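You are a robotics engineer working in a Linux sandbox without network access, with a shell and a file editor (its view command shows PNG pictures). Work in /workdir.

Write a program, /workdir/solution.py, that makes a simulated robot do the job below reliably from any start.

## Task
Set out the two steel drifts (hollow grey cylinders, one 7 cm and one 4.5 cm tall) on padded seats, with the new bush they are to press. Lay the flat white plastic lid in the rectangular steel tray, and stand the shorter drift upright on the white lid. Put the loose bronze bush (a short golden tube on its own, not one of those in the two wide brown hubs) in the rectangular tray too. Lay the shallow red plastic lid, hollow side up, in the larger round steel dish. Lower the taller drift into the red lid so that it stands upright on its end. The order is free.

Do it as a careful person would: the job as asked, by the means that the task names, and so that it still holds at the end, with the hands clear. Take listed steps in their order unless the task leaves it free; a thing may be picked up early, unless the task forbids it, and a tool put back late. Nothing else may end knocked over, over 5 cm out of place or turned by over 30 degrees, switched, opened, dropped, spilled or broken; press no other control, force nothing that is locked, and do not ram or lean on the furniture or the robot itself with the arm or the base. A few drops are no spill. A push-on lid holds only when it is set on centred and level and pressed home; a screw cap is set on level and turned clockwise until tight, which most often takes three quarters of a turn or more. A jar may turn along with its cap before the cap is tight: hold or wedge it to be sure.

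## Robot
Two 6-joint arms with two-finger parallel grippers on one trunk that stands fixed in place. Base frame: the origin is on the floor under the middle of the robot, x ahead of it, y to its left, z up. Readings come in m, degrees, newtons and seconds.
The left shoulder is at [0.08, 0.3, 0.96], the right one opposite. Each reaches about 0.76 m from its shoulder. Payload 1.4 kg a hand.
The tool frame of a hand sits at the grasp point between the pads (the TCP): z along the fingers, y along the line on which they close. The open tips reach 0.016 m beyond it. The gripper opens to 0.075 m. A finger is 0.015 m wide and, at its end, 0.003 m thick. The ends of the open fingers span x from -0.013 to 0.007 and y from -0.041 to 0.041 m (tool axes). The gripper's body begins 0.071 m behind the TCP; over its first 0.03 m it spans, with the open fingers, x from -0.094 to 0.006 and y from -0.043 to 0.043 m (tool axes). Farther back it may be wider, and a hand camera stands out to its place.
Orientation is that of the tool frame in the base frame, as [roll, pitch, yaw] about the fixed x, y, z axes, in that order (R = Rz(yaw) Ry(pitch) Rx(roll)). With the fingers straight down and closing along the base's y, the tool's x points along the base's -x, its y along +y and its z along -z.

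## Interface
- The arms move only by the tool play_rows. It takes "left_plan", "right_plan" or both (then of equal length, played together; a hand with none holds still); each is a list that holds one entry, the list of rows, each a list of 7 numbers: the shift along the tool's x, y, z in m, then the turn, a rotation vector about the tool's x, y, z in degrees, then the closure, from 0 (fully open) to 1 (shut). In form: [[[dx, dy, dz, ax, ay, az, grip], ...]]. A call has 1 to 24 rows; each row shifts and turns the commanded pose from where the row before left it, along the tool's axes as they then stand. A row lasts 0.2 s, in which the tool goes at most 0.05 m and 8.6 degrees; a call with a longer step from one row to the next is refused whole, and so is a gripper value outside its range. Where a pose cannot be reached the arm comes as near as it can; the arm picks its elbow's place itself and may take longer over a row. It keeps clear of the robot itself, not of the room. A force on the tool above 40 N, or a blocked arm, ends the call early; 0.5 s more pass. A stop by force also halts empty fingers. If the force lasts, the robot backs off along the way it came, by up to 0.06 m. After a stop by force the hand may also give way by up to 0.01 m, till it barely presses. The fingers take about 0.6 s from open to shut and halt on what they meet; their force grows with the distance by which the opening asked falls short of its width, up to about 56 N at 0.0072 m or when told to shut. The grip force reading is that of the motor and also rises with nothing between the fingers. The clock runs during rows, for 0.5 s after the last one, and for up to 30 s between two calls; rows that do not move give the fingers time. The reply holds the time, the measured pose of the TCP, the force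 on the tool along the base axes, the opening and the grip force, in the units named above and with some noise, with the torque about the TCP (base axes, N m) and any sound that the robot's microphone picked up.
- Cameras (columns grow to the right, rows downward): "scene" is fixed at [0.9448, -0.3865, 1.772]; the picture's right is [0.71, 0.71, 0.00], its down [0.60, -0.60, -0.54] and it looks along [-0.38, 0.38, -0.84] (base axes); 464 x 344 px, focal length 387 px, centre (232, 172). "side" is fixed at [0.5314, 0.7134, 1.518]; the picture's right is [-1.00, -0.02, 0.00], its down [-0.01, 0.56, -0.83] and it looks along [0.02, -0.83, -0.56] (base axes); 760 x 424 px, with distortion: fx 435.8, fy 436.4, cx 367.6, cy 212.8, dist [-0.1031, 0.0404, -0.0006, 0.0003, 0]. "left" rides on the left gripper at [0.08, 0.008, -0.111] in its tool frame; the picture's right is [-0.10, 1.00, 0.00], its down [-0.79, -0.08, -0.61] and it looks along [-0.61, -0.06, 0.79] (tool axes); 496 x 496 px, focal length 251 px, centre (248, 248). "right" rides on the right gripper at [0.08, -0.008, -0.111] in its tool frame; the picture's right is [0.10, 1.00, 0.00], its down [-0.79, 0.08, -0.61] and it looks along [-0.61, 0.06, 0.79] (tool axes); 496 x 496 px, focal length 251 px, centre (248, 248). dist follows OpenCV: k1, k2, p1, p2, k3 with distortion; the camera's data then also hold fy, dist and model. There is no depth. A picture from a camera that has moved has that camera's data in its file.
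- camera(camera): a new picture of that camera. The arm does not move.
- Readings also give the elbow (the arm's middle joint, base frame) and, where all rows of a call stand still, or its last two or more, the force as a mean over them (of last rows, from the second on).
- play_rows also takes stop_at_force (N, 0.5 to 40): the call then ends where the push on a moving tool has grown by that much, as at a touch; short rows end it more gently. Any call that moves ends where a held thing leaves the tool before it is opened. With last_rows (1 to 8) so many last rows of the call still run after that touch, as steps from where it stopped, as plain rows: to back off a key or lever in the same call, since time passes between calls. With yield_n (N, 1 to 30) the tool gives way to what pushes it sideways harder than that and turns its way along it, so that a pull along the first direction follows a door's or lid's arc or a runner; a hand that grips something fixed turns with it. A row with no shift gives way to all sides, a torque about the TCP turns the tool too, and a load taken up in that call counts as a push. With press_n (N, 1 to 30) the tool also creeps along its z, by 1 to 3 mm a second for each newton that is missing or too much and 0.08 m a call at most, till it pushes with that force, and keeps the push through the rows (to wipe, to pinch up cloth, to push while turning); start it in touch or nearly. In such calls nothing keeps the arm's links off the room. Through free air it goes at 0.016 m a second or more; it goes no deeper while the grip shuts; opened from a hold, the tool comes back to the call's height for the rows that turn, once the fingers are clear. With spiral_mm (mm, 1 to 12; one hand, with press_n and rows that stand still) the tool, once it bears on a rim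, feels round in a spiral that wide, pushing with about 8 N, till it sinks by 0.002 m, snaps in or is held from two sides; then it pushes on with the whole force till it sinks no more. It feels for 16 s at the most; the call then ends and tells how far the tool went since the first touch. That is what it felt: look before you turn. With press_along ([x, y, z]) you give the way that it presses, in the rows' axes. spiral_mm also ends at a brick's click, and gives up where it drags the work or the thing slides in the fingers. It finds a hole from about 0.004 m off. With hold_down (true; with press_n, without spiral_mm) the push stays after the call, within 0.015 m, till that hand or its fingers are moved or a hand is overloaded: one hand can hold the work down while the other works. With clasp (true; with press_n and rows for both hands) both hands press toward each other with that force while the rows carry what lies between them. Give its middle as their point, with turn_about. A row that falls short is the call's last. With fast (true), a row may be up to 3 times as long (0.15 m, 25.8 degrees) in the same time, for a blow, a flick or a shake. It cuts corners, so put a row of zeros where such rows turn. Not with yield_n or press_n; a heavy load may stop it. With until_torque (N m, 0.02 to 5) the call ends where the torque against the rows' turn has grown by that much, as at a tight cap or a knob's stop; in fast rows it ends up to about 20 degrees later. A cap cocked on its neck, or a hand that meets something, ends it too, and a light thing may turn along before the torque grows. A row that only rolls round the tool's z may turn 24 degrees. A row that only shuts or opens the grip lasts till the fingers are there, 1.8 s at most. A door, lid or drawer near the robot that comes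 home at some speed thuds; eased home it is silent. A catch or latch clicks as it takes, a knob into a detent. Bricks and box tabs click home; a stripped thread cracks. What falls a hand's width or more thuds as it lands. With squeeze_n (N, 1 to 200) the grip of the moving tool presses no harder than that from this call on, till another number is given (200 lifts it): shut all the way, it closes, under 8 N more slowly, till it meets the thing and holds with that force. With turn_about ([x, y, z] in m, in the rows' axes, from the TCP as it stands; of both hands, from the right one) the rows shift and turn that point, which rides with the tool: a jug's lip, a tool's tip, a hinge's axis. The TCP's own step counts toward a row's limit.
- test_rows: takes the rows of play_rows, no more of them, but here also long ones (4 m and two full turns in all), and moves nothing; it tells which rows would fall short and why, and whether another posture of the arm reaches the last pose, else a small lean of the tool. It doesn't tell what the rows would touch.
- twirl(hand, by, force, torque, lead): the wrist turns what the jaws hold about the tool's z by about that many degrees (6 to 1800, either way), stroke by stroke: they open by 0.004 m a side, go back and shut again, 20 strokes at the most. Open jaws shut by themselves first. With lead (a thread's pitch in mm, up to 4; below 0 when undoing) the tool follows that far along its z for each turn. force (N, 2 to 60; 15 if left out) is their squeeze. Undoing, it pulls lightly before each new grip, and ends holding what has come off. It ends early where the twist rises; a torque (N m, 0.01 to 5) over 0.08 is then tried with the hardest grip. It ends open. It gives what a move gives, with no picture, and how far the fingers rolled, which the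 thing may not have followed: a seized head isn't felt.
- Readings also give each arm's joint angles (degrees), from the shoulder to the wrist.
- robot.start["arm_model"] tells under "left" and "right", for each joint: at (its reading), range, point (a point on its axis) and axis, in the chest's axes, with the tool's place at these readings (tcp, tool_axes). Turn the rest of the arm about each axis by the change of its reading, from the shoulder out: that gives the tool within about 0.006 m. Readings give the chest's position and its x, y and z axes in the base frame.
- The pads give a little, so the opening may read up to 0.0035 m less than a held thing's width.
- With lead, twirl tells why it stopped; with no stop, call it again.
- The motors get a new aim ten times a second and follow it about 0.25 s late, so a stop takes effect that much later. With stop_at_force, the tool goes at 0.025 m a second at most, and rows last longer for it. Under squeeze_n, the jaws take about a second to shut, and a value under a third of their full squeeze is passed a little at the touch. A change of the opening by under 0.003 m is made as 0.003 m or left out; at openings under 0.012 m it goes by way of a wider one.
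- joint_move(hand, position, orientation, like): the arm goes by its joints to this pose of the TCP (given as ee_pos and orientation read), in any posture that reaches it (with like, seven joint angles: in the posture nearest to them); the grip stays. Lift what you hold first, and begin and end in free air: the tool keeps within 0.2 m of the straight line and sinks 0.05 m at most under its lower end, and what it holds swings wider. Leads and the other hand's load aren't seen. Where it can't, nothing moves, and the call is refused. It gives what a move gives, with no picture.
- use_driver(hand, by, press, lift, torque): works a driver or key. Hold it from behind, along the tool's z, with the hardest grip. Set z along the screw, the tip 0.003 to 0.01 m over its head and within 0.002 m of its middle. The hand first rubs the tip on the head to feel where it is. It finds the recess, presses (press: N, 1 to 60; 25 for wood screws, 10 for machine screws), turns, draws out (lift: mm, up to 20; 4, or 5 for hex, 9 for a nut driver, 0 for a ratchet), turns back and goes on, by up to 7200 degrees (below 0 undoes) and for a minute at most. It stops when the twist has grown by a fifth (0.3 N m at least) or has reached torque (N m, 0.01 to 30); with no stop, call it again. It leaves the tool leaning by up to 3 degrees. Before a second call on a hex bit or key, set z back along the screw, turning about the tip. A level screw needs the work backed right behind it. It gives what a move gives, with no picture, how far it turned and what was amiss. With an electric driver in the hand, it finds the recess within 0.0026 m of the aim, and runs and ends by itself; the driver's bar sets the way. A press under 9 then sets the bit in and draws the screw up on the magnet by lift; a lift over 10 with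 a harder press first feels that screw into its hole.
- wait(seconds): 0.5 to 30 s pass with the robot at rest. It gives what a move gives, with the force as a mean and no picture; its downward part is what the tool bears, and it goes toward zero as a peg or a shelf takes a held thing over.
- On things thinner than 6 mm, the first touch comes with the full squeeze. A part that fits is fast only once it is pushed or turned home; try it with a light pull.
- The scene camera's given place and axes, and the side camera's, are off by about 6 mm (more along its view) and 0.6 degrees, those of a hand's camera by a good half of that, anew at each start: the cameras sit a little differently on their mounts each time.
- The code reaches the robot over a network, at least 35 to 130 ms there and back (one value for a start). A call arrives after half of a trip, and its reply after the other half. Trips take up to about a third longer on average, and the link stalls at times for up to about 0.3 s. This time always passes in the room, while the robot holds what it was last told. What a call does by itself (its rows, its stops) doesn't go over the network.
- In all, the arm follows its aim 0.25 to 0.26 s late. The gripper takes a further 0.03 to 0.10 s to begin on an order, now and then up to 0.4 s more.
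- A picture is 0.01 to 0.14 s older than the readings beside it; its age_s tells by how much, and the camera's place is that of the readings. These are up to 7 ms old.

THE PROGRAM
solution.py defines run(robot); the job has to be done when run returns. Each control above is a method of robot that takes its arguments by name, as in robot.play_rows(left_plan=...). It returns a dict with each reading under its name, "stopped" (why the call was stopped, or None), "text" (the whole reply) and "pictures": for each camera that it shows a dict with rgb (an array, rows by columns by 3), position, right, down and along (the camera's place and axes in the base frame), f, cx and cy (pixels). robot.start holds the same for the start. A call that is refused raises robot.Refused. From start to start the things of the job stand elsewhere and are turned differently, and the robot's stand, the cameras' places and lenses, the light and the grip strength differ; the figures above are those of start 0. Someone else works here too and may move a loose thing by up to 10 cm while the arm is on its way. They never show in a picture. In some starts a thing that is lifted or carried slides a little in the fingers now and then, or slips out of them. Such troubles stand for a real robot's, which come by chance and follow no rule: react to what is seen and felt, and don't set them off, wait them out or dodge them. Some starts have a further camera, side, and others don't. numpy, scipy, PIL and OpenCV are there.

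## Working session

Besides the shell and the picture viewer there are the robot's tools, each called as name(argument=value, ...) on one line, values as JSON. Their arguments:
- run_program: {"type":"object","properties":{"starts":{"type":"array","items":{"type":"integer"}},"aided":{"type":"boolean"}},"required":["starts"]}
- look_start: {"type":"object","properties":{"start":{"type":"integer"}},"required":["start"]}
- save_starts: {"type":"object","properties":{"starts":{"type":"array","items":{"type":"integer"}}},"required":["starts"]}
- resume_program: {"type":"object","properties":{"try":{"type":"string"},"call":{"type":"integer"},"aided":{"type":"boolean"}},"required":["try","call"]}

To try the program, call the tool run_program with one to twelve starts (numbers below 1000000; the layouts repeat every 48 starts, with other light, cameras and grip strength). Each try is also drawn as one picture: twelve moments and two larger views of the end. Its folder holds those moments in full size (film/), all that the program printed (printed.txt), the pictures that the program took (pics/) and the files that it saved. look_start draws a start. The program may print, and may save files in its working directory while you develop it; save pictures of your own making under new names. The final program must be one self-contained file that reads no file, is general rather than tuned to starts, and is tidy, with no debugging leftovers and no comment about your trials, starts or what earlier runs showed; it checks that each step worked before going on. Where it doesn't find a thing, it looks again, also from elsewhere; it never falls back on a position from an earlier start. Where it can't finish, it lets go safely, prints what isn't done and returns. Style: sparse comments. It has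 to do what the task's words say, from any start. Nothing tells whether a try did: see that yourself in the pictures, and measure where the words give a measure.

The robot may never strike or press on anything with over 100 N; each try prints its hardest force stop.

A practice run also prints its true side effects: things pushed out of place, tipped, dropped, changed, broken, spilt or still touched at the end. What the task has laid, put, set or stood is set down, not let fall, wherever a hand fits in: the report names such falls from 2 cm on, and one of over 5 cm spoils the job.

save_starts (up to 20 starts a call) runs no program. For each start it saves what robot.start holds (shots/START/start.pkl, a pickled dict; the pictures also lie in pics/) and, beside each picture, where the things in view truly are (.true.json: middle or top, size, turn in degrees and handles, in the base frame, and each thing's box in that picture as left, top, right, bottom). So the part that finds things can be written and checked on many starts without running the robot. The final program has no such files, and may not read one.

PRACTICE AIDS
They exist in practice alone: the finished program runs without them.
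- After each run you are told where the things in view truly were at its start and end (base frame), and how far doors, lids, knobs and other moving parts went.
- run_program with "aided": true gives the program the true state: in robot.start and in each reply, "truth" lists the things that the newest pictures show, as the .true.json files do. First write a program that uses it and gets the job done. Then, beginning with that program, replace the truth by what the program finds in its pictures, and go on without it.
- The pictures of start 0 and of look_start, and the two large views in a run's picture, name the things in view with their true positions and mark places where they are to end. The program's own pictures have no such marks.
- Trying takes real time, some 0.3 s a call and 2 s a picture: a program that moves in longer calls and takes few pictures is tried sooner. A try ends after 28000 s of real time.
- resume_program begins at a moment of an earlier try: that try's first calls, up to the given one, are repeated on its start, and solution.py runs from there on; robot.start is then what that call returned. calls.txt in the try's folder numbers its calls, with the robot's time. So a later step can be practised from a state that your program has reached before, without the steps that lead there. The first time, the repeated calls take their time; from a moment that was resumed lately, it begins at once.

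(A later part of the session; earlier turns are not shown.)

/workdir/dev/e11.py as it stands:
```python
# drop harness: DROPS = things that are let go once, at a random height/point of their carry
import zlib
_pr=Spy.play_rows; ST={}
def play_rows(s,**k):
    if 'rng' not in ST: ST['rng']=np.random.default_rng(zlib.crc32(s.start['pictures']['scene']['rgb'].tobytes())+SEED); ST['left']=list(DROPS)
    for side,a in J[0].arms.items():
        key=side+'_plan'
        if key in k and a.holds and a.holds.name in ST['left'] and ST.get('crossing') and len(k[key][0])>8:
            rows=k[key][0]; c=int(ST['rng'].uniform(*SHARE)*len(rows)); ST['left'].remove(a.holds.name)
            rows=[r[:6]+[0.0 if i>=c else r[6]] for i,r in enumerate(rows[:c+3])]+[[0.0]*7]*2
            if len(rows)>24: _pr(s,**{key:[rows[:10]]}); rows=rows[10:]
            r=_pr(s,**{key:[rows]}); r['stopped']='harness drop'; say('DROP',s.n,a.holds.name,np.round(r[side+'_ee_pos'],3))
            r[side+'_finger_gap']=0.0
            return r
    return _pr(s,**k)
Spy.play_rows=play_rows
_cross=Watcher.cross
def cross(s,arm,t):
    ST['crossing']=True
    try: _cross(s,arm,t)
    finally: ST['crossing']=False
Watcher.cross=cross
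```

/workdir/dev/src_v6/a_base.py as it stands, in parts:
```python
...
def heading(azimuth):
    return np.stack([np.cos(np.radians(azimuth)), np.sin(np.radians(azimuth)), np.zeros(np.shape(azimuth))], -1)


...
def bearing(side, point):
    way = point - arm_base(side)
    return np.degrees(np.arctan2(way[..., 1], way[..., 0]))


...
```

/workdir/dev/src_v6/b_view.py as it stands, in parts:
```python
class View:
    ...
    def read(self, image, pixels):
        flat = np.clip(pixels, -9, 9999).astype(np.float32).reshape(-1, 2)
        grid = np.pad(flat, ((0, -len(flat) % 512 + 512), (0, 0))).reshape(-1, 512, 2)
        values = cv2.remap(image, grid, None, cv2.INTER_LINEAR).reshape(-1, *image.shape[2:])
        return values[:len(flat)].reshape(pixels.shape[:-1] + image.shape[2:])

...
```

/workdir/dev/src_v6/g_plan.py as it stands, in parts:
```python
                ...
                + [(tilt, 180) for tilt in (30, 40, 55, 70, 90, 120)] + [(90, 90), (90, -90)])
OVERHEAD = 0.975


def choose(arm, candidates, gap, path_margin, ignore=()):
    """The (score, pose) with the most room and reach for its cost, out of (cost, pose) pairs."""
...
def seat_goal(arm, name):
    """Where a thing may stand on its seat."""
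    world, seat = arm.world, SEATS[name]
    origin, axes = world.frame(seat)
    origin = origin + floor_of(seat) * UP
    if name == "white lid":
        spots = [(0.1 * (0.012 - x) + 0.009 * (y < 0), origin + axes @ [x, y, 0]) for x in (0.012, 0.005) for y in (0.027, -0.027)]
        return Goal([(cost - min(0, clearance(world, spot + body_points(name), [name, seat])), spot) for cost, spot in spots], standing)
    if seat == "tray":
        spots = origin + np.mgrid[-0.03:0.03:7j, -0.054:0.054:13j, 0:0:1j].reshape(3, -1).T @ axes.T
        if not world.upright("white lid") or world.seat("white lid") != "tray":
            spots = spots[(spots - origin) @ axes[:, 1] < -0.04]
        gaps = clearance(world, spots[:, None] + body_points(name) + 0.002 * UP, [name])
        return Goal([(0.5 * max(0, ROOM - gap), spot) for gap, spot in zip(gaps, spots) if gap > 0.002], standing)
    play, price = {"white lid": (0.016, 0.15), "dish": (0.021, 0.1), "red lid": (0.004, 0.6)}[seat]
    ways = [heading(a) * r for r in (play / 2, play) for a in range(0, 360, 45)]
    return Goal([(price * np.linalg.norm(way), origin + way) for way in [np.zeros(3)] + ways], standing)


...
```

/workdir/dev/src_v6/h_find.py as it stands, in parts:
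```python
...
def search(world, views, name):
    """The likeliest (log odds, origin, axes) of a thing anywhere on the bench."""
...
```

run_program(starts=[302,303,304,305,306,307,308,309,310,311,312,313], aided=true)

```text
start 302: the program ran to its end; ended at 398 s after 235 calls; force stops 0; side effects: none; picture: runs/035_start302/film.png
truly, at the start (base frame, m): tub lid middle [0.531, -0.283, 0.902], turned -157.0 degrees; steel parts tray top [0.68, -0.13, 0.902], turned -90.0 degrees; bush drift middle [0.544, -0.016, 0.922], turned 68.0 degrees; spare bronze bush middle [0.54, -0.13, 0.91], turned -90.0 degrees; red lid middle [0.545, 0.303, 0.906], turned -174.0 degrees; dish top [0.665, 0.076, 0.914], turned 99.0 degrees; bush drift middle [0.527, 0.121, 0.935], turned -9.0 degrees; red lid top [0.545, 0.303, 0.904], turned -174.0 degrees; hex key middle [0.654, -0.484, 0.902], turned -175.0 degrees; steel parts dish middle [0.665, 0.076, 0.921], turned 99.0 degrees; clutch drum middle [0.671, -0.809, 0.94], turned -90.0 degrees; ring pliers middle [0.794, -0.478, 0.906], turned -90.0 degrees; funnel middle [0.83, 0.19, 0.962], turned -90.0 degrees; shift solenoid middle [0.722, -0.71, 1.011], turned -158.0 degrees; pliers handle middle [0.781, -0.526, 0.906], turned to -0.0 degrees (shut 0.0, open 24.0)
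truly, at the end (base frame, m): tub lid middle [0.7, -0.094, 0.906], turned -162.0 degrees; steel parts tray top [0.68, -0.13, 0.902], turned -90.0 degrees; bush drift middle [0.701, -0.092, 0.931], turned 61.0 degrees; spare bronze bush middle [0.695, -0.163, 0.914], turned -104.0 degrees; red lid middle [0.664, 0.077, 0.92], turned 149.0 degrees; dish top [0.665, 0.076, 0.914], turned 99.0 degrees; bush drift middle [0.668, 0.076, 0.953], turned -8.0 degrees; red lid top [0.664, 0.077, 0.918], turned 149.0 degrees; hex key middle [0.654, -0.484, 0.902], turned -175.0 degrees; steel parts dish middle [0.665, 0.076, 0.921], turned 99.0 degrees
truly, parts that move: pliers handle turns from 0 (shut) to 24 (open) degrees: -0 at the start, -0 to -0 on the way, -0 at the end; test key slides from 0 (shut) to 2 (open) mm: -0 at the start, -0 to -0 on the way, -0 at the end; tester on key slides from 0 (shut) to 2 (open) mm: -0 at the start, -0 to -0 on the way, -0 at the end
Setback: the right hand was stopped (stopped in row 3 (right hand): the held thing left the tool; the commanded pose is now the measured one).
pending []

start 303: the program ran to its end; ended at 293 s after 200 calls; force stops 0; side effects: none; picture: runs/035_start303/film.png
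truly, at the start (base frame, m): tub lid middle [0.527, -0.171, 0.902], turned 67.0 degrees; steel parts tray top [0.68, -0.03, 0.902], turned -90.0 degrees; bush drift middle [0.556, 0.048, 0.922], turned -158.0 degrees; spare bronze bush middle [0.54, -0.03, 0.91], turned -90.0 degrees; red lid middle [0.542, 0.227, 0.906], turned 168.0 degrees; dish top [0.677, 0.197, 0.914], turned -96.0 degrees; bush drift middle [0.513, 0.132, 0.935], turned 83.0 degrees; red lid top [0.542, 0.227, 0.904], turned 168.0 degrees; hex key middle [0.654, -0.384, 0.902], turned -175.0 degrees; steel parts dish middle [0.677, 0.197, 0.921], turned -96.0 degrees; ring pliers middle [0.794, -0.378, 0.906], turned -90.0 degrees; steel parts tray middle [0.68, -0.03, 0.928], turned -90.0 degrees; pliers handle middle [0.781, -0.426, 0.906], turned to -0.0 degrees (shut 0.0, open 24.0); funnel middle [0.83, 0.29, 0.962], turned -90.0 degrees
truly, at the end (base frame, m): tub lid middle [0.699, -0.008, 0.906], turned 88.0 degrees; steel parts tray top [0.68, -0.03, 0.902], turned -90.0 degrees; bush drift middle [0.685, -0.017, 0.931], turned 167.0 degrees; spare bronze bush middle [0.676, -0.073, 0.914], turned -124.0 degrees; red lid middle [0.682, 0.193, 0.92], turned 163.0 degrees; dish top [0.677, 0.197, 0.914], turned -96.0 degrees; bush drift middle [0.683, 0.195, 0.953], turned 95.0 degrees; red lid top [0.682, 0.193, 0.918], turned 163.0 degrees; hex key middle [0.654, -0.384, 0.902], turned -175.0 degrees; steel parts dish middle [0.677, 0.197, 0.921], turned -96.0 degrees; ring pliers middle [0.794, -0.378, 0.906], turned -90.0 degrees; steel parts tray middle [0.68, -0.03, 0.928], turned -90.0 degrees
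truly, parts that move: pliers handle turns from 0 (shut) to 24 (open) degrees: -0 at the start, -0 to -0 on the way, -0 at the end; test key slides from 0 (shut) to 2 (open) mm: -0 at the start, -0 to -0 on the way, -0 at the end; tester on key slides from 0 (shut) to 2 (open) mm: -0 at the start, -0 to -0 on the way, -0 at the end
pending []

start 304: the program ran to its end; ended at 305 s after 206 calls; force stops 0; side effects: none; picture: runs/035_start304/film.png
truly, at the start (base frame, m): tub lid middle [0.577, -0.261, 0.902], turned -12.0 degrees; steel parts tray top [0.73, -0.18, 0.902], turned -90.0 degrees; bush drift middle [0.615, -0.05, 0.922], turned -129.0 degrees; spare bronze bush middle [0.59, -0.18, 0.91], turned -90.0 degrees; red lid middle [0.571, 0.222, 0.906], turned 120.0 degrees; dish top [0.73, 0.04, 0.914], turned -90.0 degrees; bush drift middle [0.594, 0.061, 0.935], turned -17.0 degrees; red lid top [0.571, 0.222, 0.904], turned 120.0 degrees; steel parts tray middle [0.73, -0.18, 0.928], turned -90.0 degrees; hex key middle [0.704, -0.534, 0.902], turned -175.0 degrees; steel parts dish middle [0.73, 0.04, 0.921], turned -90.0 degrees
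truly, at the end (base frame, m): tub lid middle [0.751, -0.146, 0.906], turned -16.0 degrees; steel parts tray top [0.729, -0.18, 0.902], turned -90.0 degrees; bush drift middle [0.741, -0.14, 0.931], turned -144.0 degrees; spare bronze bush middle [0.743, -0.211, 0.914], turned -104.0 degrees; red lid middle [0.71, 0.053, 0.92], turned 94.0 degrees; dish top [0.73, 0.04, 0.914], turned -90.0 degrees; bush drift middle [0.713, 0.053, 0.953], turned -14.0 degrees; red lid top [0.71, 0.053, 0.918], turned 94.0 degrees; steel parts tray middle [0.729, -0.18, 0.928], turned -90.0 degrees; hex key middle [0.704, -0.534, 0.902], turned -175.0 degrees
truly, parts that move: pliers handle turns from 0 (shut) to 24 (open) degrees: -0 at the start, -0 to -0 on the way, -0 at the end; test key slides from 0 (shut) to 2 (open) mm: -0 at the start, -0 to -0 on the way, -0 at the end; tester on key slides from 0 (shut) to 2 (open) mm: -0 at the start, -0 to -0 on the way, -0 at the end; bath heat key slides from 0 (shut) to 2 (open) mm: -0 at the start, -0 to -0 on the way, -0 at the end
pending []

start 305: the program ran to its end; ended at 302 s after 199 calls; force stops 0; side effects: none; picture: runs/035_start305/film.png
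truly, at the start (base frame, m): tub lid middle [0.588, -0.223, 0.902], turned 76.0 degrees; steel parts tray top [0.73, -0.13, 0.902], turned -90.0 degrees; bush drift middle [0.605, -0.035, 0.922], turned -129.0 degrees; spare bronze bush middle [0.59, -0.13, 0.91], turned -90.0 degrees; red lid middle [0.603, 0.25, 0.906], turned -149.0 degrees; dish top [0.695, 0.094, 0.914], turned 0.0 degrees; bush drift middle [0.588, 0.131, 0.935], turned -2.0 degrees; red lid top [0.603, 0.25, 0.904], turned -149.0 degrees; hex key middle [0.704, -0.484, 0.902], turned -175.0 degrees; steel parts dish middle [0.695, 0.094, 0.921], turned 0.0 degrees; steel parts tray middle [0.73, -0.13, 0.928], turned -90.0 degrees
truly, at the end (base frame, m): tub lid middle [0.747, -0.099, 0.906], turned 78.0 degrees; steel parts tray top [0.73, -0.13, 0.902], turned -90.0 degrees; bush drift middle [0.738, -0.098, 0.931], turned -139.0 degrees; spare bronze bush middle [0.732, -0.166, 0.914], turned -104.0 degrees; red lid middle [0.697, 0.091, 0.92], turned -147.0 degrees; dish top [0.695, 0.094, 0.914], turned 0.0 degrees; bush drift middle [0.704, 0.087, 0.953], turned -3.0 degrees; red lid top [0.697, 0.091, 0.918], turned -147.0 degrees; hex key middle [0.704, -0.484, 0.902], turned -175.0 degrees; steel parts dish middle [0.695, 0.094, 0.921], turned 0.0 degrees; steel parts tray middle [0.73, -0.13, 0.928], turned -90.0 degrees
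truly, parts that move: pliers handle turns from 0 (shut) to 24 (open) degrees: -0 at the start, -0 to -0 on the way, -0 at the end; test key slides from 0 (shut) to 2 (open) mm: -0 at the start, -0 to -0 on the way, -0 at the end; tester on key slides from 0 (shut) to 2 (open) mm: -0 at the start, -0 to -0 on the way, -0 at the end
pending []

start 306: the program ran to its end; ended at 329 s after 220 calls; force stops 0; side effects: none; picture: runs/035_start306/film.png
truly, at the start (base frame, m): tub lid middle [0.528, -0.245, 0.902], turned -67.0 degrees; steel parts tray top [0.68, -0.13, 0.902], turned -90.0 degrees; bush drift middle [0.532, -0.017, 0.922], turned 115.0 degrees; spare bronze bush middle [0.54, -0.13, 0.91], turned -90.0 degrees; red lid middle [0.59, 0.275, 0.906], turned 101.0 degrees; dish top [0.68, 0.09, 0.914], turned -90.0 degrees; bush drift middle [0.571, 0.106, 0.935], turned -78.0 degrees; red lid top [0.59, 0.275, 0.904], turned 101.0 degrees; hex key middle [0.654, -0.484, 0.902], turned -175.0 degrees; steel parts tray middle [0.68, -0.13, 0.928], turned -90.0 degrees; steel parts dish middle [0.68, 0.09, 0.921], turned -90.0 degrees; ring pliers middle [0.794, -0.478, 0.906], turned -90.0 degrees; pliers handle middle [0.781, -0.526, 0.906], turned to -0.0 degrees (shut 0.0, open 24.0); funnel middle [0.83, 0.19, 0.962], turned -90.0 degrees
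truly, at the end (base frame, m): tub lid middle [0.7, -0.095, 0.906], turned -82.0 degrees; steel parts tray top [0.68, -0.13, 0.902], turned -90.0 degrees; bush drift middle [0.694, -0.098, 0.931], turned 100.0 degrees; spare bronze bush middle [0.681, -0.161, 0.914], turned -97.0 degrees; red lid middle [0.687, 0.087, 0.92], turned 77.0 degrees; dish top [0.68, 0.09, 0.914], turned -90.0 degrees; bush drift middle [0.689, 0.087, 0.953], turned -76.0 degrees; red lid top [0.687, 0.087, 0.918], turned 77.0 degrees; hex key middle [0.654, -0.484, 0.902], turned -175.0 degrees; steel parts tray middle [0.68, -0.13, 0.928], turned -90.0 degrees; steel parts dish middle [0.68, 0.09, 0.921], turned -90.0 degrees
truly, parts that move: pliers handle turns from 0 (shut) to 24 (open) degrees: -0 at the start, -0 to -0 on the way, -0 at the end; test key slides from 0 (shut) to 2 (open) mm: -0 at the start, -0 to -0 on the way, -0 at the end; tester on key slides from 0 (shut) to 2 (open) mm: -0 at the start, -0 to -0 on the way, -0 at the end; bath heat key slides from 0 (shut) to 2 (open) mm: -0 at the start, -0 to -0 on the way, -0 at the end; bath start key slides from 0 (shut) to 2 (open) mm: -0 at the start, -0 to -0 on the way, -0 at the end
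Setback: the bush is not where it was.
pending []

start 307: the program ran to its end; ended at 485 s after 285 calls; force stops 0; side effects: none; picture: runs/035_start307/film.png
truly, at the start (base frame, m): tub lid middle [0.574, -0.288, 0.902], turned -164.0 degrees; steel parts tray top [0.73, -0.18, 0.902], turned -90.0 degrees; bush drift middle [0.594, -0.06, 0.922], turned 86.0 degrees; spare bronze bush middle [0.59, -0.18, 0.91], turned -90.0 degrees; red lid middle [0.604, 0.251, 0.906], turned -119.0 degrees; dish top [0.73, 0.04, 0.914], turned -90.0 degrees; bush drift middle [0.579, 0.024, 0.935], turned 41.0 degrees; red lid top [0.604, 0.251, 0.904], turned -119.0 degrees; steel parts tray middle [0.73, -0.18, 0.928], turned -90.0 degrees; hex key middle [0.704, -0.534, 0.902], turned -175.0 degrees; steel parts dish middle [0.73, 0.04, 0.921], turned -90.0 degrees
truly, at the end (base frame, m): tub lid middle [0.748, -0.148, 0.906], turned -172.0 degrees; steel parts tray top [0.73, -0.18, 0.902], turned -90.0 degrees; bush drift middle [0.745, -0.155, 0.931], turned 178.0 degrees; spare bronze bush middle [0.718, -0.214, 0.914], turned -96.0 degrees; red lid middle [0.714, 0.044, 0.92], turned -135.0 degrees; dish top [0.73, 0.04, 0.914], turned -90.0 degrees; bush drift middle [0.719, 0.043, 0.953], turned 48.0 degrees; red lid top [0.714, 0.044, 0.918], turned -135.0 degrees; steel parts tray middle [0.73, -0.18, 0.928], turned -90.0 degrees
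truly, parts that move: pliers handle turns from 0 (shut) to 24 (open) degrees: -0 at the start, -0 to -0 on the way, -0 at the end; test key slides from 0 (shut) to 2 (open) mm: -0 at the start, -0 to -0 on the way, -0 at the end; tester on key slides from 0 (shut) to 2 (open) mm: -0 at the start, -0 to -0 on the way, -0 at the end; bath heat key slides from 0 (shut) to 2 (open) mm: -0 at the start, -0 to -0 on the way, -0 at the end
Setback: the right hand was stopped (stopped in row 5 (right hand): the held thing left the tool; the commanded pose is now the measured one).
pending []

start 308: the program ran to its end; ended at 320 s after 205 calls; force stops 0; side effects: none; picture: runs/035_start308/film.png
truly, at the start (base frame, m): tub lid middle [0.538, -0.304, 0.902], turned -81.0 degrees; steel parts tray top [0.68, -0.18, 0.902], turned -90.0 degrees; bush drift middle [0.508, -0.121, 0.922], turned 123.0 degrees; spare bronze bush middle [0.54, -0.18, 0.91], turned -90.0 degrees; red lid middle [0.684, 0.2, 0.906], turned 90.0 degrees; dish top [0.659, 0.053, 0.914], turned -100.0 degrees; bush drift middle [0.524, -0.003, 0.935], turned 29.0 degrees; red lid top [0.684, 0.2, 0.904], turned 90.0 degrees; hex key middle [0.654, -0.534, 0.902], turned -175.0 degrees; steel parts dish middle [0.659, 0.053, 0.921], turned -100.0 degrees
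truly, at the end (base frame, m): tub lid middle [0.7, -0.149, 0.906], turned -102.0 degrees; steel parts tray top [0.679, -0.18, 0.902], turned -90.0 degrees; bush drift middle [0.711, -0.14, 0.931], turned 117.0 degrees; spare bronze bush middle [0.681, -0.214, 0.914], turned -120.0 degrees; red lid middle [0.658, 0.053, 0.92], turned 78.0 degrees; dish top [0.659, 0.053, 0.914], turned -100.0 degrees; bush drift middle [0.662, 0.052, 0.953], turned 39.0 degrees; red lid top [0.658, 0.053, 0.918], turned 78.0 degrees; hex key middle [0.654, -0.534, 0.902], turned -175.0 degrees; steel parts dish middle [0.659, 0.053, 0.921], turned -100.0 degrees
truly, parts that move: pliers handle turns from 0 (shut) to 24 (open) degrees: -0 at the start, -0 to -0 on the way, -0 at the end; test key slides from 0 (shut) to 2 (open) mm: -0 at the start, -0 to -0 on the way, -0 at the end; tester on key slides from 0 (shut) to 2 (open) mm: -0 at the start, -0 to -0 on the way, -0 at the end; bath heat key slides from 0 (shut) to 2 (open) mm: -0 at the start, -0 to -0 on the way, -0 at the end
pending []

start 309: the program ran to its end; ended at 360 s after 234 calls; force stops 0; side effects: none; picture: runs/035_start309/film.png
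truly, at the start (base frame, m): tub lid middle [0.592, -0.264, 0.902], turned -3.0 degrees; steel parts tray top [0.73, -0.18, 0.902], turned -90.0 degrees; bush drift middle [0.614, -0.128, 0.922], turned 87.0 degrees; spare bronze bush middle [0.59, -0.18, 0.91], turned -90.0 degrees; red lid middle [0.579, 0.21, 0.906], turned -146.0 degrees; dish top [0.717, 0.055, 0.914], turned -73.0 degrees; bush drift middle [0.579, 0.05, 0.935], turned 87.0 degrees; red lid top [0.579, 0.21, 0.904], turned -146.0 degrees; steel parts tray middle [0.73, -0.18, 0.928], turned -90.0 degrees; hex key middle [0.704, -0.534, 0.902], turned -175.0 degrees; steel parts dish middle [0.717, 0.055, 0.921], turned -73.0 degrees
truly, at the end (base frame, m): tub lid middle [0.75, -0.146, 0.906], turned -3.0 degrees; steel parts tray top [0.73, -0.18, 0.902], turned -90.0 degrees; bush drift middle [0.75, -0.147, 0.931], turned 84.0 degrees; spare bronze bush middle [0.736, -0.208, 0.914], turned -111.0 degrees; red lid middle [0.707, 0.052, 0.92], turned -161.0 degrees; dish top [0.717, 0.055, 0.914], turned -73.0 degrees; bush drift middle [0.711, 0.052, 0.953], turned 91.0 degrees; red lid top [0.707, 0.052, 0.918], turned -161.0 degrees; steel parts tray middle [0.73, -0.18, 0.928], turned -90.0 degrees; hex key middle [0.704, -0.534, 0.902], turned -175.0 degrees
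truly, parts that move: pliers handle turns from 0 (shut) to 24 (open) degrees: -0 at the start, -0 to -0 on the way, -0 at the end; test key slides from 0 (shut) to 2 (open) mm: -0 at the start, -0 to -0 on the way, -0 at the end; tester on key slides from 0 (shut) to 2 (open) mm: -0 at the start, -0 to -0 on the way, -0 at the end; bath heat key slides from 0 (shut) to 2 (open) mm: -0 at the start, -0 to -0 on the way, -0 at the end
Setback: the left hand was stopped (stopped in row 4 (left hand): the held thing left the tool; the commanded pose is now the measured one).
pending []

start 310: the program ran to its end; ended at 299 s after 202 calls; force stops 0; side effects: none; picture: runs/035_start310/film.png
truly, at the start (base frame, m): tub lid middle [0.526, -0.252, 0.902], turned 179.0 degrees; steel parts tray top [0.68, -0.13, 0.902], turned -90.0 degrees; bush drift middle [0.516, -0.05, 0.922], turned -109.0 degrees; spare bronze bush middle [0.54, -0.13, 0.91], turned -90.0 degrees; red lid middle [0.662, 0.244, 0.906], turned 19.0 degrees; dish top [0.661, 0.071, 0.914], turned 107.0 degrees; bush drift middle [0.535, 0.139, 0.935], turned -101.0 degrees; red lid top [0.662, 0.244, 0.904], turned 19.0 degrees; hex key middle [0.654, -0.484, 0.902], turned -175.0 degrees; steel parts tray middle [0.68, -0.13, 0.928], turned -90.0 degrees; steel parts dish middle [0.661, 0.071, 0.921], turned 107.0 degrees; ring pliers middle [0.794, -0.478, 0.906], turned -90.0 degrees; pliers handle middle [0.781, -0.526, 0.906], turned to -0.0 degrees (shut 0.0, open 24.0); funnel middle [0.83, 0.19, 0.962], turned -90.0 degrees
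truly, at the end (base frame, m): tub lid middle [0.697, -0.1, 0.906], turned 168.0 degrees; steel parts tray top [0.68, -0.13, 0.902], turned -90.0 degrees; bush drift middle [0.702, -0.092, 0.931], turned -118.0 degrees; spare bronze bush middle [0.668, -0.159, 0.914], turned -104.0 degrees; red lid middle [0.666, 0.067, 0.92], turned 18.0 degrees; dish top [0.661, 0.071, 0.914], turned 107.0 degrees; bush drift middle [0.669, 0.065, 0.953], turned -103.0 degrees; red lid top [0.666, 0.067, 0.918], turned 18.0 degrees; hex key middle [0.654, -0.484, 0.902], turned -175.0 degrees; steel parts tray middle [0.68, -0.13, 0.928], turned -90.0 degrees; steel parts dish middle [0.661, 0.071, 0.921], turned 107.0 degrees
truly, parts that move: pliers handle turns from 0 (shut) to 24 (open) degrees: -0 at the start, -0 to -0 on the way, -0 at the end; test key slides from 0 (shut) to 2 (open) mm: -0 at the start, -0 to -0 on the way, -0 at the end; tester on key slides from 0 (shut) to 2 (open) mm: -0 at the start, -0 to -0 on the way, -0 at the end; bath heat key slides from 0 (shut) to 2 (open) mm: -0 at the start, -0 to -0 on the way, -0 at the end
pending []

start 311: the program ran to its end; ended at 302 s after 198 calls; force stops 0; side effects: none; picture: runs/035_start311/film.png
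truly, at the start (base frame, m): tub lid middle [0.524, -0.279, 0.902], turned -73.0 degrees; steel parts tray top [0.68, -0.13, 0.902], turned -90.0 degrees; bush drift middle [0.509, 0.006, 0.922], turned 31.0 degrees; spare bronze bush middle [0.54, -0.13, 0.91], turned -90.0 degrees; red lid middle [0.532, 0.291, 0.906], turned 97.0 degrees; dish top [0.68, 0.09, 0.914], turned -90.0 degrees; bush drift middle [0.57, 0.056, 0.935], turned -41.0 degrees; red lid top [0.532, 0.291, 0.904], turned 97.0 degrees; hex key middle [0.654, -0.484, 0.902], turned -175.0 degrees; steel parts dish middle [0.68, 0.09, 0.921], turned -90.0 degrees; ring pliers middle [0.794, -0.478, 0.906], turned -90.0 degrees; clutch drum middle [0.671, -0.809, 0.94], turned -90.0 degrees; funnel middle [0.83, 0.19, 0.962], turned -90.0 degrees; pliers handle middle [0.781, -0.526, 0.906], turned to -0.0 degrees (shut 0.0, open 24.0)
truly, at the end (base frame, m): tub lid middle [0.697, -0.102, 0.906], turned -72.0 degrees; steel parts tray top [0.68, -0.13, 0.902], turned -90.0 degrees; bush drift middle [0.7, -0.101, 0.931], turned 14.0 degrees; spare bronze bush middle [0.682, -0.167, 0.914], turned -105.0 degrees; red lid middle [0.682, 0.089, 0.92], turned 80.0 degrees; dish top [0.68, 0.09, 0.914], turned -90.0 degrees; bush drift middle [0.688, 0.088, 0.953], turned -33.0 degrees; red lid top [0.682, 0.089, 0.918], turned 80.0 degrees; hex key middle [0.654, -0.484, 0.902], turned -175.0 degrees; steel parts dish middle [0.68, 0.09, 0.921], turned -90.0 degrees
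truly, parts that move: pliers handle turns from 0 (shut) to 24 (open) degrees: -0 at the start, -0 to -0 on the way, -0 at the end; tester on key slides from 0 (shut) to 2 (open) mm: -0 at the start, -0 to -0 on the way, -0 at the end; test key slides from 0 (shut) to 2 (open) mm: -0 at the start, -0 to -0 on the way, -0 at the end
pending []

start 312: the program ran to its end; ended at 368 s after 226 calls; force stops 0; side effects: none; picture: runs/035_start312/film.png
truly, at the start (base frame, m): tub lid middle [0.584, -0.235, 0.902], turned 83.0 degrees; steel parts tray top [0.73, -0.08, 0.902], turned -90.0 degrees; bush drift middle [0.594, 0.065, 0.922], turned 31.0 degrees; spare bronze bush middle [0.59, -0.08, 0.91], turned -90.0 degrees; red lid middle [0.6, 0.281, 0.906], turned -34.0 degrees; dish top [0.73, 0.14, 0.914], turned -90.0 degrees; bush drift middle [0.601, 0.169, 0.935], turned -144.0 degrees; red lid top [0.6, 0.281, 0.904], turned -34.0 degrees; hex key middle [0.704, -0.434, 0.902], turned -175.0 degrees; steel parts dish middle [0.73, 0.14, 0.921], turned -90.0 degrees; steel parts tray middle [0.73, -0.08, 0.928], turned -90.0 degrees; ring pliers middle [0.844, -0.428, 0.906], turned -90.0 degrees
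truly, at the end (base frame, m): tub lid middle [0.721, -0.048, 0.906], turned 85.0 degrees; steel parts tray top [0.701, -0.081, 0.902], turned -89.0 degrees; bush drift middle [0.718, -0.043, 0.931], turned 17.0 degrees; spare bronze bush middle [0.698, -0.116, 0.914], turned -112.0 degrees; red lid middle [0.722, 0.146, 0.92], turned -61.0 degrees; dish top [0.73, 0.14, 0.914], turned -90.0 degrees; bush drift middle [0.725, 0.15, 0.953], turned -143.0 degrees; red lid top [0.722, 0.146, 0.918], turned -61.0 degrees; hex key middle [0.704, -0.434, 0.902], turned -175.0 degrees; steel parts dish middle [0.73, 0.14, 0.921], turned -90.0 degrees; steel parts tray middle [0.701, -0.081, 0.928], turned -89.0 degrees
truly, parts that move: pliers handle turns from 0 (shut) to 24 (open) degrees: -0 at the start, -0 to -0 on the way, -0 at the end; test key slides from 0 (shut) to 2 (open) mm: -0 at the start, -0 to -0 on the way, -0 at the end; tester on key slides from 0 (shut) to 2 (open) mm: -0 at the start, -0 to -0 on the way, -0 at the end
pending []

start 313: the program ran to its end; ended at 391 s after 240 calls; force stops 0; side effects: none; picture: runs/035_start313/film.png
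truly, at the start (base frame, m): tub lid middle [0.57, -0.224, 0.902], turned 5.0 degrees; steel parts tray top [0.73, -0.13, 0.902], turned -90.0 degrees; bush drift middle [0.614, -0.036, 0.922], turned 137.0 degrees; spare bronze bush middle [0.59, -0.13, 0.91], turned -90.0 degrees; red lid middle [0.693, 0.256, 0.906], turned 146.0 degrees; dish top [0.73, 0.09, 0.914], turned -90.0 degrees; bush drift middle [0.598, 0.115, 0.935], turned 13.0 degrees; red lid top [0.693, 0.256, 0.904], turned 146.0 degrees; hex key middle [0.704, -0.484, 0.902], turned -175.0 degrees; steel parts tray middle [0.73, -0.13, 0.928], turned -90.0 degrees; steel parts dish middle [0.73, 0.09, 0.921], turned -90.0 degrees
truly, at the end (base frame, m): tub lid middle [0.748, -0.093, 0.906], turned -4.0 degrees; steel parts tray top [0.73, -0.13, 0.902], turned -90.0 degrees; bush drift middle [0.732, -0.087, 0.931], turned 125.0 degrees; spare bronze bush middle [0.712, -0.164, 0.914], turned -96.0 degrees; red lid middle [0.72, 0.098, 0.92], turned 122.0 degrees; dish top [0.73, 0.09, 0.914], turned -90.0 degrees; bush drift middle [0.724, 0.097, 0.953], turned 16.0 degrees; red lid top [0.72, 0.098, 0.918], turned 122.0 degrees; hex key middle [0.704, -0.484, 0.902], turned -175.0 degrees; steel parts tray middle [0.73, -0.13, 0.928], turned -90.0 degrees; steel parts dish middle [0.73, 0.09, 0.921], turned -90.0 degrees
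truly, parts that move: pliers handle turns from 0 (shut) to 24 (open) degrees: -0 at the start, -0 to -0 on the way, -0 at the end; test key slides from 0 (shut) to 2 (open) mm: -0 at the start, -0 to -0 on the way, -0 at the end; tester on key slides from 0 (shut) to 2 (open) mm: -0 at the start, -0 to -0 on the way, -0 at the end; bath heat key slides from 0 (shut) to 2 (open) mm: -0 at the start, -0 to -0 on the way, -0 at the end; bath start key slides from 0 (shut) to 2 (open) mm: -0 at the start, -0 to -0 on the way, -0 at the end
Setback: the white lid is not where it was.
Setback: the left hand was stopped (stopped in row 4 (left hand): the held thing left the tool; the commanded pose is now the measured one).
pending []
```

```bash
cd /workdir; for s in 302 307 309 313; do echo == $s; grep -E "OPTION|SETBACK|SURVEY" runs/035_start$s/out.txt | grep -B1 -A5 "left the tool" | cut -c1-150; done
```

```text
== 302
#91 OPTION short drift right seat_goal 0.0115 [ 0.541 -0.022  0.937] az30 t58 0.0750 0.0360
#106 SETBACK the right hand was stopped (stopped in row 3 (right hand): the held thing left the tool; the commanded pose is now the measured one)
SURVEY 121 tr20(2,1) di17(-0,-3) re30(1,-2) ta32(3,-2) wh14(-2,0) bu34(-2,-3) sh33(3,-4) missing []
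#121 OPTION short drift right seat_goal 0.0117 [ 0.539 -0.024  0.937] az30 t55 0.0750 0.0360
SURVEY 159 tr15(1,1) di12(-0,-3) re20(-0,-1) ta19(2,-3) wh5(-1,-1) bu20(-2,-2) sh16(0,-3) missing []
#159 OPTION red lid left seat_goal 0.0089 [0.54  0.302 0.919] az0 t43 0.0750 0.0680
SURVEY 196 tr13(4,1) di11(1,-3) ta17(3,-4) wh5(-1,-3) bu20(-1,-2) sh16(1,-2) re20(0,-3) missing []
== 307
#96 OPTION short drift right seat_goal 0.0057 [ 0.601 -0.06   0.936] az24 t61 0.0750 0.0360
#114 SETBACK the right hand was stopped (stopped in row 5 (right hand): the held thing left the tool; the commanded pose is now the measured one)
SURVEY 129 tr21(13,7) di16(11,6) re28(8,4) ta38(11,2) wh14(17,5) bu12(13,3) sh22(13,5)T90/90 missing []
#129 OPTION short drift right turning_goal 0.0016 [ 0.629 -0.115  0.924] az21 t40 0.0750 0.0450
SURVEY 170 tr10(14,8) di9(11,6) re22(9,4) ta24(11,3) wh13(16,6) bu10(14,5) sh11(13,4)T90/90 missing []
#170 OPTION short drift right seat_goal 0.0077 [ 0.597 -0.316  0.932] az54 t35 0.0750 0.0360
SURVEY 211 tr12(12,3) di9(10,5) re22(8,3) ta23(10,2) wh7(13,8) bu14(12,5) sh19(10,5) missing []
== 309
#129 OPTION red lid left seat_goal 0.0053 [0.572 0.204 0.918] az-11 t49 0.0750 0.0680
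#144 SETBACK the left hand was stopped (stopped in row 4 (left hand): the held thing left the tool; the commanded pose is now the measured one)
SURVEY 160 tr17(1,-6) di11(-0,-7) ta32(-1,-7) wh5(1,-4) bu26(-2,-7) sh21(-3,-6) re39(-1,-7) missing []
#160 OPTION red lid left seat_goal 0.0053 [0.568 0.206 0.918] az-10 t49 0.0750 0.0680
SURVEY 194 tr12(1,-6) di6(-0,-6) ta15(0,-6) wh6(1,-4) bu21(-2,-6) sh18(-2,-5) re15(-1,-7) missing []
#194 OPTION tall drift left seat_goal 0.0112 [0.573 0.047 0.956] az-26 t64 0.0750 0.0320
SURVEY 234 tr12(1,-8) di5(0,-6) wh6(0,-3) bu24(-3,-6) sh19(-3,-6) re10(-2,-6) ta2(0,-8) missing []
== 313
#172 OPTION tall drift left seat_goal 0.0114 [0.595 0.131 0.957] az-18 t61 0.0750 0.0320
#186 SETBACK the left hand was stopped (stopped in row 4 (left hand): the held thing left the tool; the commanded pose is now the measured one)
SURVEY 202 tr18(4,17) di17(3,16) wh3(4,16) bu14(-0,14) sh20(0,15) re29(1,14) ta32(4,14) missing []
#202 OPTION tall drift left seat_goal 0.0114 [0.586 0.133 0.957] az-18 t61 0.0750 0.0320
SURVEY 240 tr14(2,16) di9(3,16) wh4(4,15) bu11(2,15) sh15(-1,16) re16(0,16) ta5(2,14) missing []
```

```bash
cd /workdir; python3 - <<'E'
import glob,re
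for f in sorted(glob.glob('runs/0[123][0-9]*/out.txt')):
    run=f.split('/')[1]
    if int(run[:3])<18: continue
    L=open(f).read().split('\n'); name=None; g=None; n=0
    for i,l in enumerate(L):
        m=re.search(r'OPTION (\w+ ?\w*?) (left|right)',l)
        if m: name=m.group(1); n+=1
        m=re.search(r'grasp #(\d+)',l)
        if m: g=int(m.group(1))
        m=re.search(r'STOP (\d+) stopped in row (\d+).*left the tool',l)
        if m: print(run,name,'option',n,'calls after grasp',int(m.group(1))-g,'row',m.group(2), 'prev:',L[i-1][:60].strip())
E
```

```text
018_start0 red lid option 5 calls after grasp 4 row 13 prev: #161 plan red lid 0.0000 [0.705 0.038 0.948] az-5 t64
019_start5 red lid option 4 calls after grasp 1 row 6 prev: grasp #140 l [0.6087 0.2323 0.9226] t50.4 err [ 5. -1.  5.
019_start7 short drift option 3 calls after grasp 4 row 13 prev: #111 plan short drift 0.0117 [ 0.604 -0.101  0.949] az20 t40
020_start14 red lid option 5 calls after grasp 1 row 5 prev: grasp #155 l [0.5448 0.3092 0.9222] t50.2 err [5. 1. 4.] F
020_start15 short drift option 3 calls after grasp 3 row 3 prev: grasp #103 l [0.549  0.0475 0.9404] t61.6 err [ 3. -1.  4.
020_start17 red lid option 5 calls after grasp 4 row 13 prev: #159 plan red lid 0.0087 [0.693 0.09  0.941] az-2 t55
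021_start25 short drift option 3 calls after grasp 5 row 8 prev: #109 plan short drift 0.0023 [ 0.739 -0.1    0.942] az16 t64
021_start25 short drift option 7 calls after grasp 4 row 14 prev: #281 plan short drift -0.0001 [ 0.737 -0.101  0.948] az16 t6
021_start26 tall drift option 7 calls after grasp 5 row 5 prev: #231 plan tall drift 0.0118 [0.686 0.073 0.981] az-20 t59
021_start27 red lid option 5 calls after grasp 1 row 4 prev: grasp #164 l [0.6065 0.2822 0.924 ] t53.8 err [ 6. -0.  6.
021_start27 red lid option 6 calls after grasp 4 row 7 prev: #191 plan red lid 0.0076 [0.723 0.088 0.944] az-18 t62
021_start31 short drift option 5 calls after grasp 5 row 3 prev: #155 plan short drift 0.0095 [ 0.722 -0.105  0.948] az16 t61
024_start34 tall drift option 5 calls after grasp 6 row 6 prev: #187 plan tall drift seat_goal 0.0119 [0.65  0.117 0.979] az
025_start35 tall drift option 5 calls after grasp 7 row 1 prev: #182 plan tall drift seat_goal 0.0103 [0.677 0.086 0.979] az
026_start10 short drift option 3 calls after grasp 5 row 4 prev: #107 plan short drift seat_goal 0.0120 [ 0.696 -0.102  0.947
027_start103 tall drift option 6 calls after grasp 6 row 4 prev: #211 plan tall drift seat_goal 0.0120 [0.581 0.101 0.98 ] az
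027_start104 short drift option 27 calls after grasp 18 row 6 prev: #848 SETBACK the short drift is not between the fingers
027_start106 tall drift option 7 calls after grasp 1 row 1 prev: #234 SETBACK the tall drift is not between the fingers
029_start207 tall drift option 6 calls after grasp 5 row 6 prev: #205 plan tall drift seat_goal 0.0120 [0.679 0.195 0.98 ] az
029_start208 red lid option 4 calls after grasp 4 row 9 prev: #153 plan red lid seat_goal 0.0045 [0.717 0.046 0.952] az-30
030_start218 short drift option 3 calls after grasp 3 row 3 prev: grasp #110 r [ 0.5085 -0.0822  0.9409] t52.5 err [2. 1. 3.
030_start224 short drift option 4 calls after grasp 3 row 4 prev: grasp #116 r [ 0.5427 -0.012   0.9409] t55.5 err [ 2. -0.
030_start227 red lid option 4 calls after grasp 4 row 12 prev: #155 plan red lid seat_goal 0.0111 [0.675 0.09  0.936] az-19
033_start106 tall drift option 6 calls after grasp 7 row 18 prev: #226 plan tall drift aside_goal 0.0058 [ 0.526 -0.002  0.936
033_start106 tall drift option 10 calls after grasp 6 row 6 prev: #411 plan tall drift seat_goal 0.0120 [0.707 0.047 0.976] az
033_start106 tall drift option 12 calls after grasp 4 row 5 prev: #485 plan tall drift turning_goal 0.0110 [ 0.515 -0.292  0.9
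033_start107 short drift option 3 calls after grasp 5 row 8 prev: #111 plan short drift seat_goal 0.0108 [ 0.691 -0.053  0.947
033_start107 short drift option 5 calls after grasp 1 row 6 prev: grasp #179 r [ 0.573  -0.3189  0.9317] t34.8 err [ 1. -1.
035_start302 short drift option 3 calls after grasp 3 row 3 prev: grasp #103 r [ 0.5436 -0.0222  0.9391] t58.0 err [1. 1. 3.
035_start307 short drift option 3 calls after grasp 6 row 5 prev: #113 plan short drift seat_goal 0.0050 [ 0.744 -0.144  0.948
035_start309 red lid option 4 calls after grasp 4 row 4 prev: #143 plan red lid seat_goal 0.0060 [0.701 0.05  0.946] az-21
035_start313 tall drift option 6 calls after grasp 3 row 4 prev: grasp #183 l [0.597  0.1305 0.9615] t61.7 err [ 2. -0.  5.
```

```bash
cd /workdir; python3 - <<'E'
def sub(f,a,b):
    s=open(f).read(); assert s.count(a)==1,(f,a,s.count(a)); open(f,'w').write(s.replace(a,b))
sub('src/g_plan.py','''    play, price = {"white lid"''','''    if seat == "red lid":
        origin = origin - CREEP * heading(bearing(arm.side, origin))
    play, price = {"white lid"''')
sub('src/g_plan.py','''OVERHEAD = 0.975
''','''OVERHEAD = 0.975
# How far the soft wrist moves a drift outward while it is pressed down.
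CREEP = 0.003
''')
E
cat /tmp/p.py
echo "DROPS=['red lid']; SHARE=(0.45,0.95); SEED=1" > /tmp/p.py; dev/mk.sh dev/e10.py dev/e11.py /tmp/p.py; cat dev/e12.py
```

```text
DROPS=["short drift","tall drift"]; SHARE=(0.75,1.0); SEED=1
# with e11: a thing that the harness dropped is looked for once, then left alone
SKIP=set(); _sv=Watcher.survey
def survey(s,v):
    _sv(s,v)
    for n in set(DROPS)-set(ST.get('left',DROPS)): SKIP.add(n); s.world.lost_at.pop(n,None); s.world.level.pop(n,None)
Watcher.survey=survey
_al=Watcher.at_large; Watcher.at_large=lambda s:[n for n in _al(s) if n not in SKIP]
_pe=Job.pending; Job.pending=lambda s:[n for n in _pe(s) if n not in SKIP]
```

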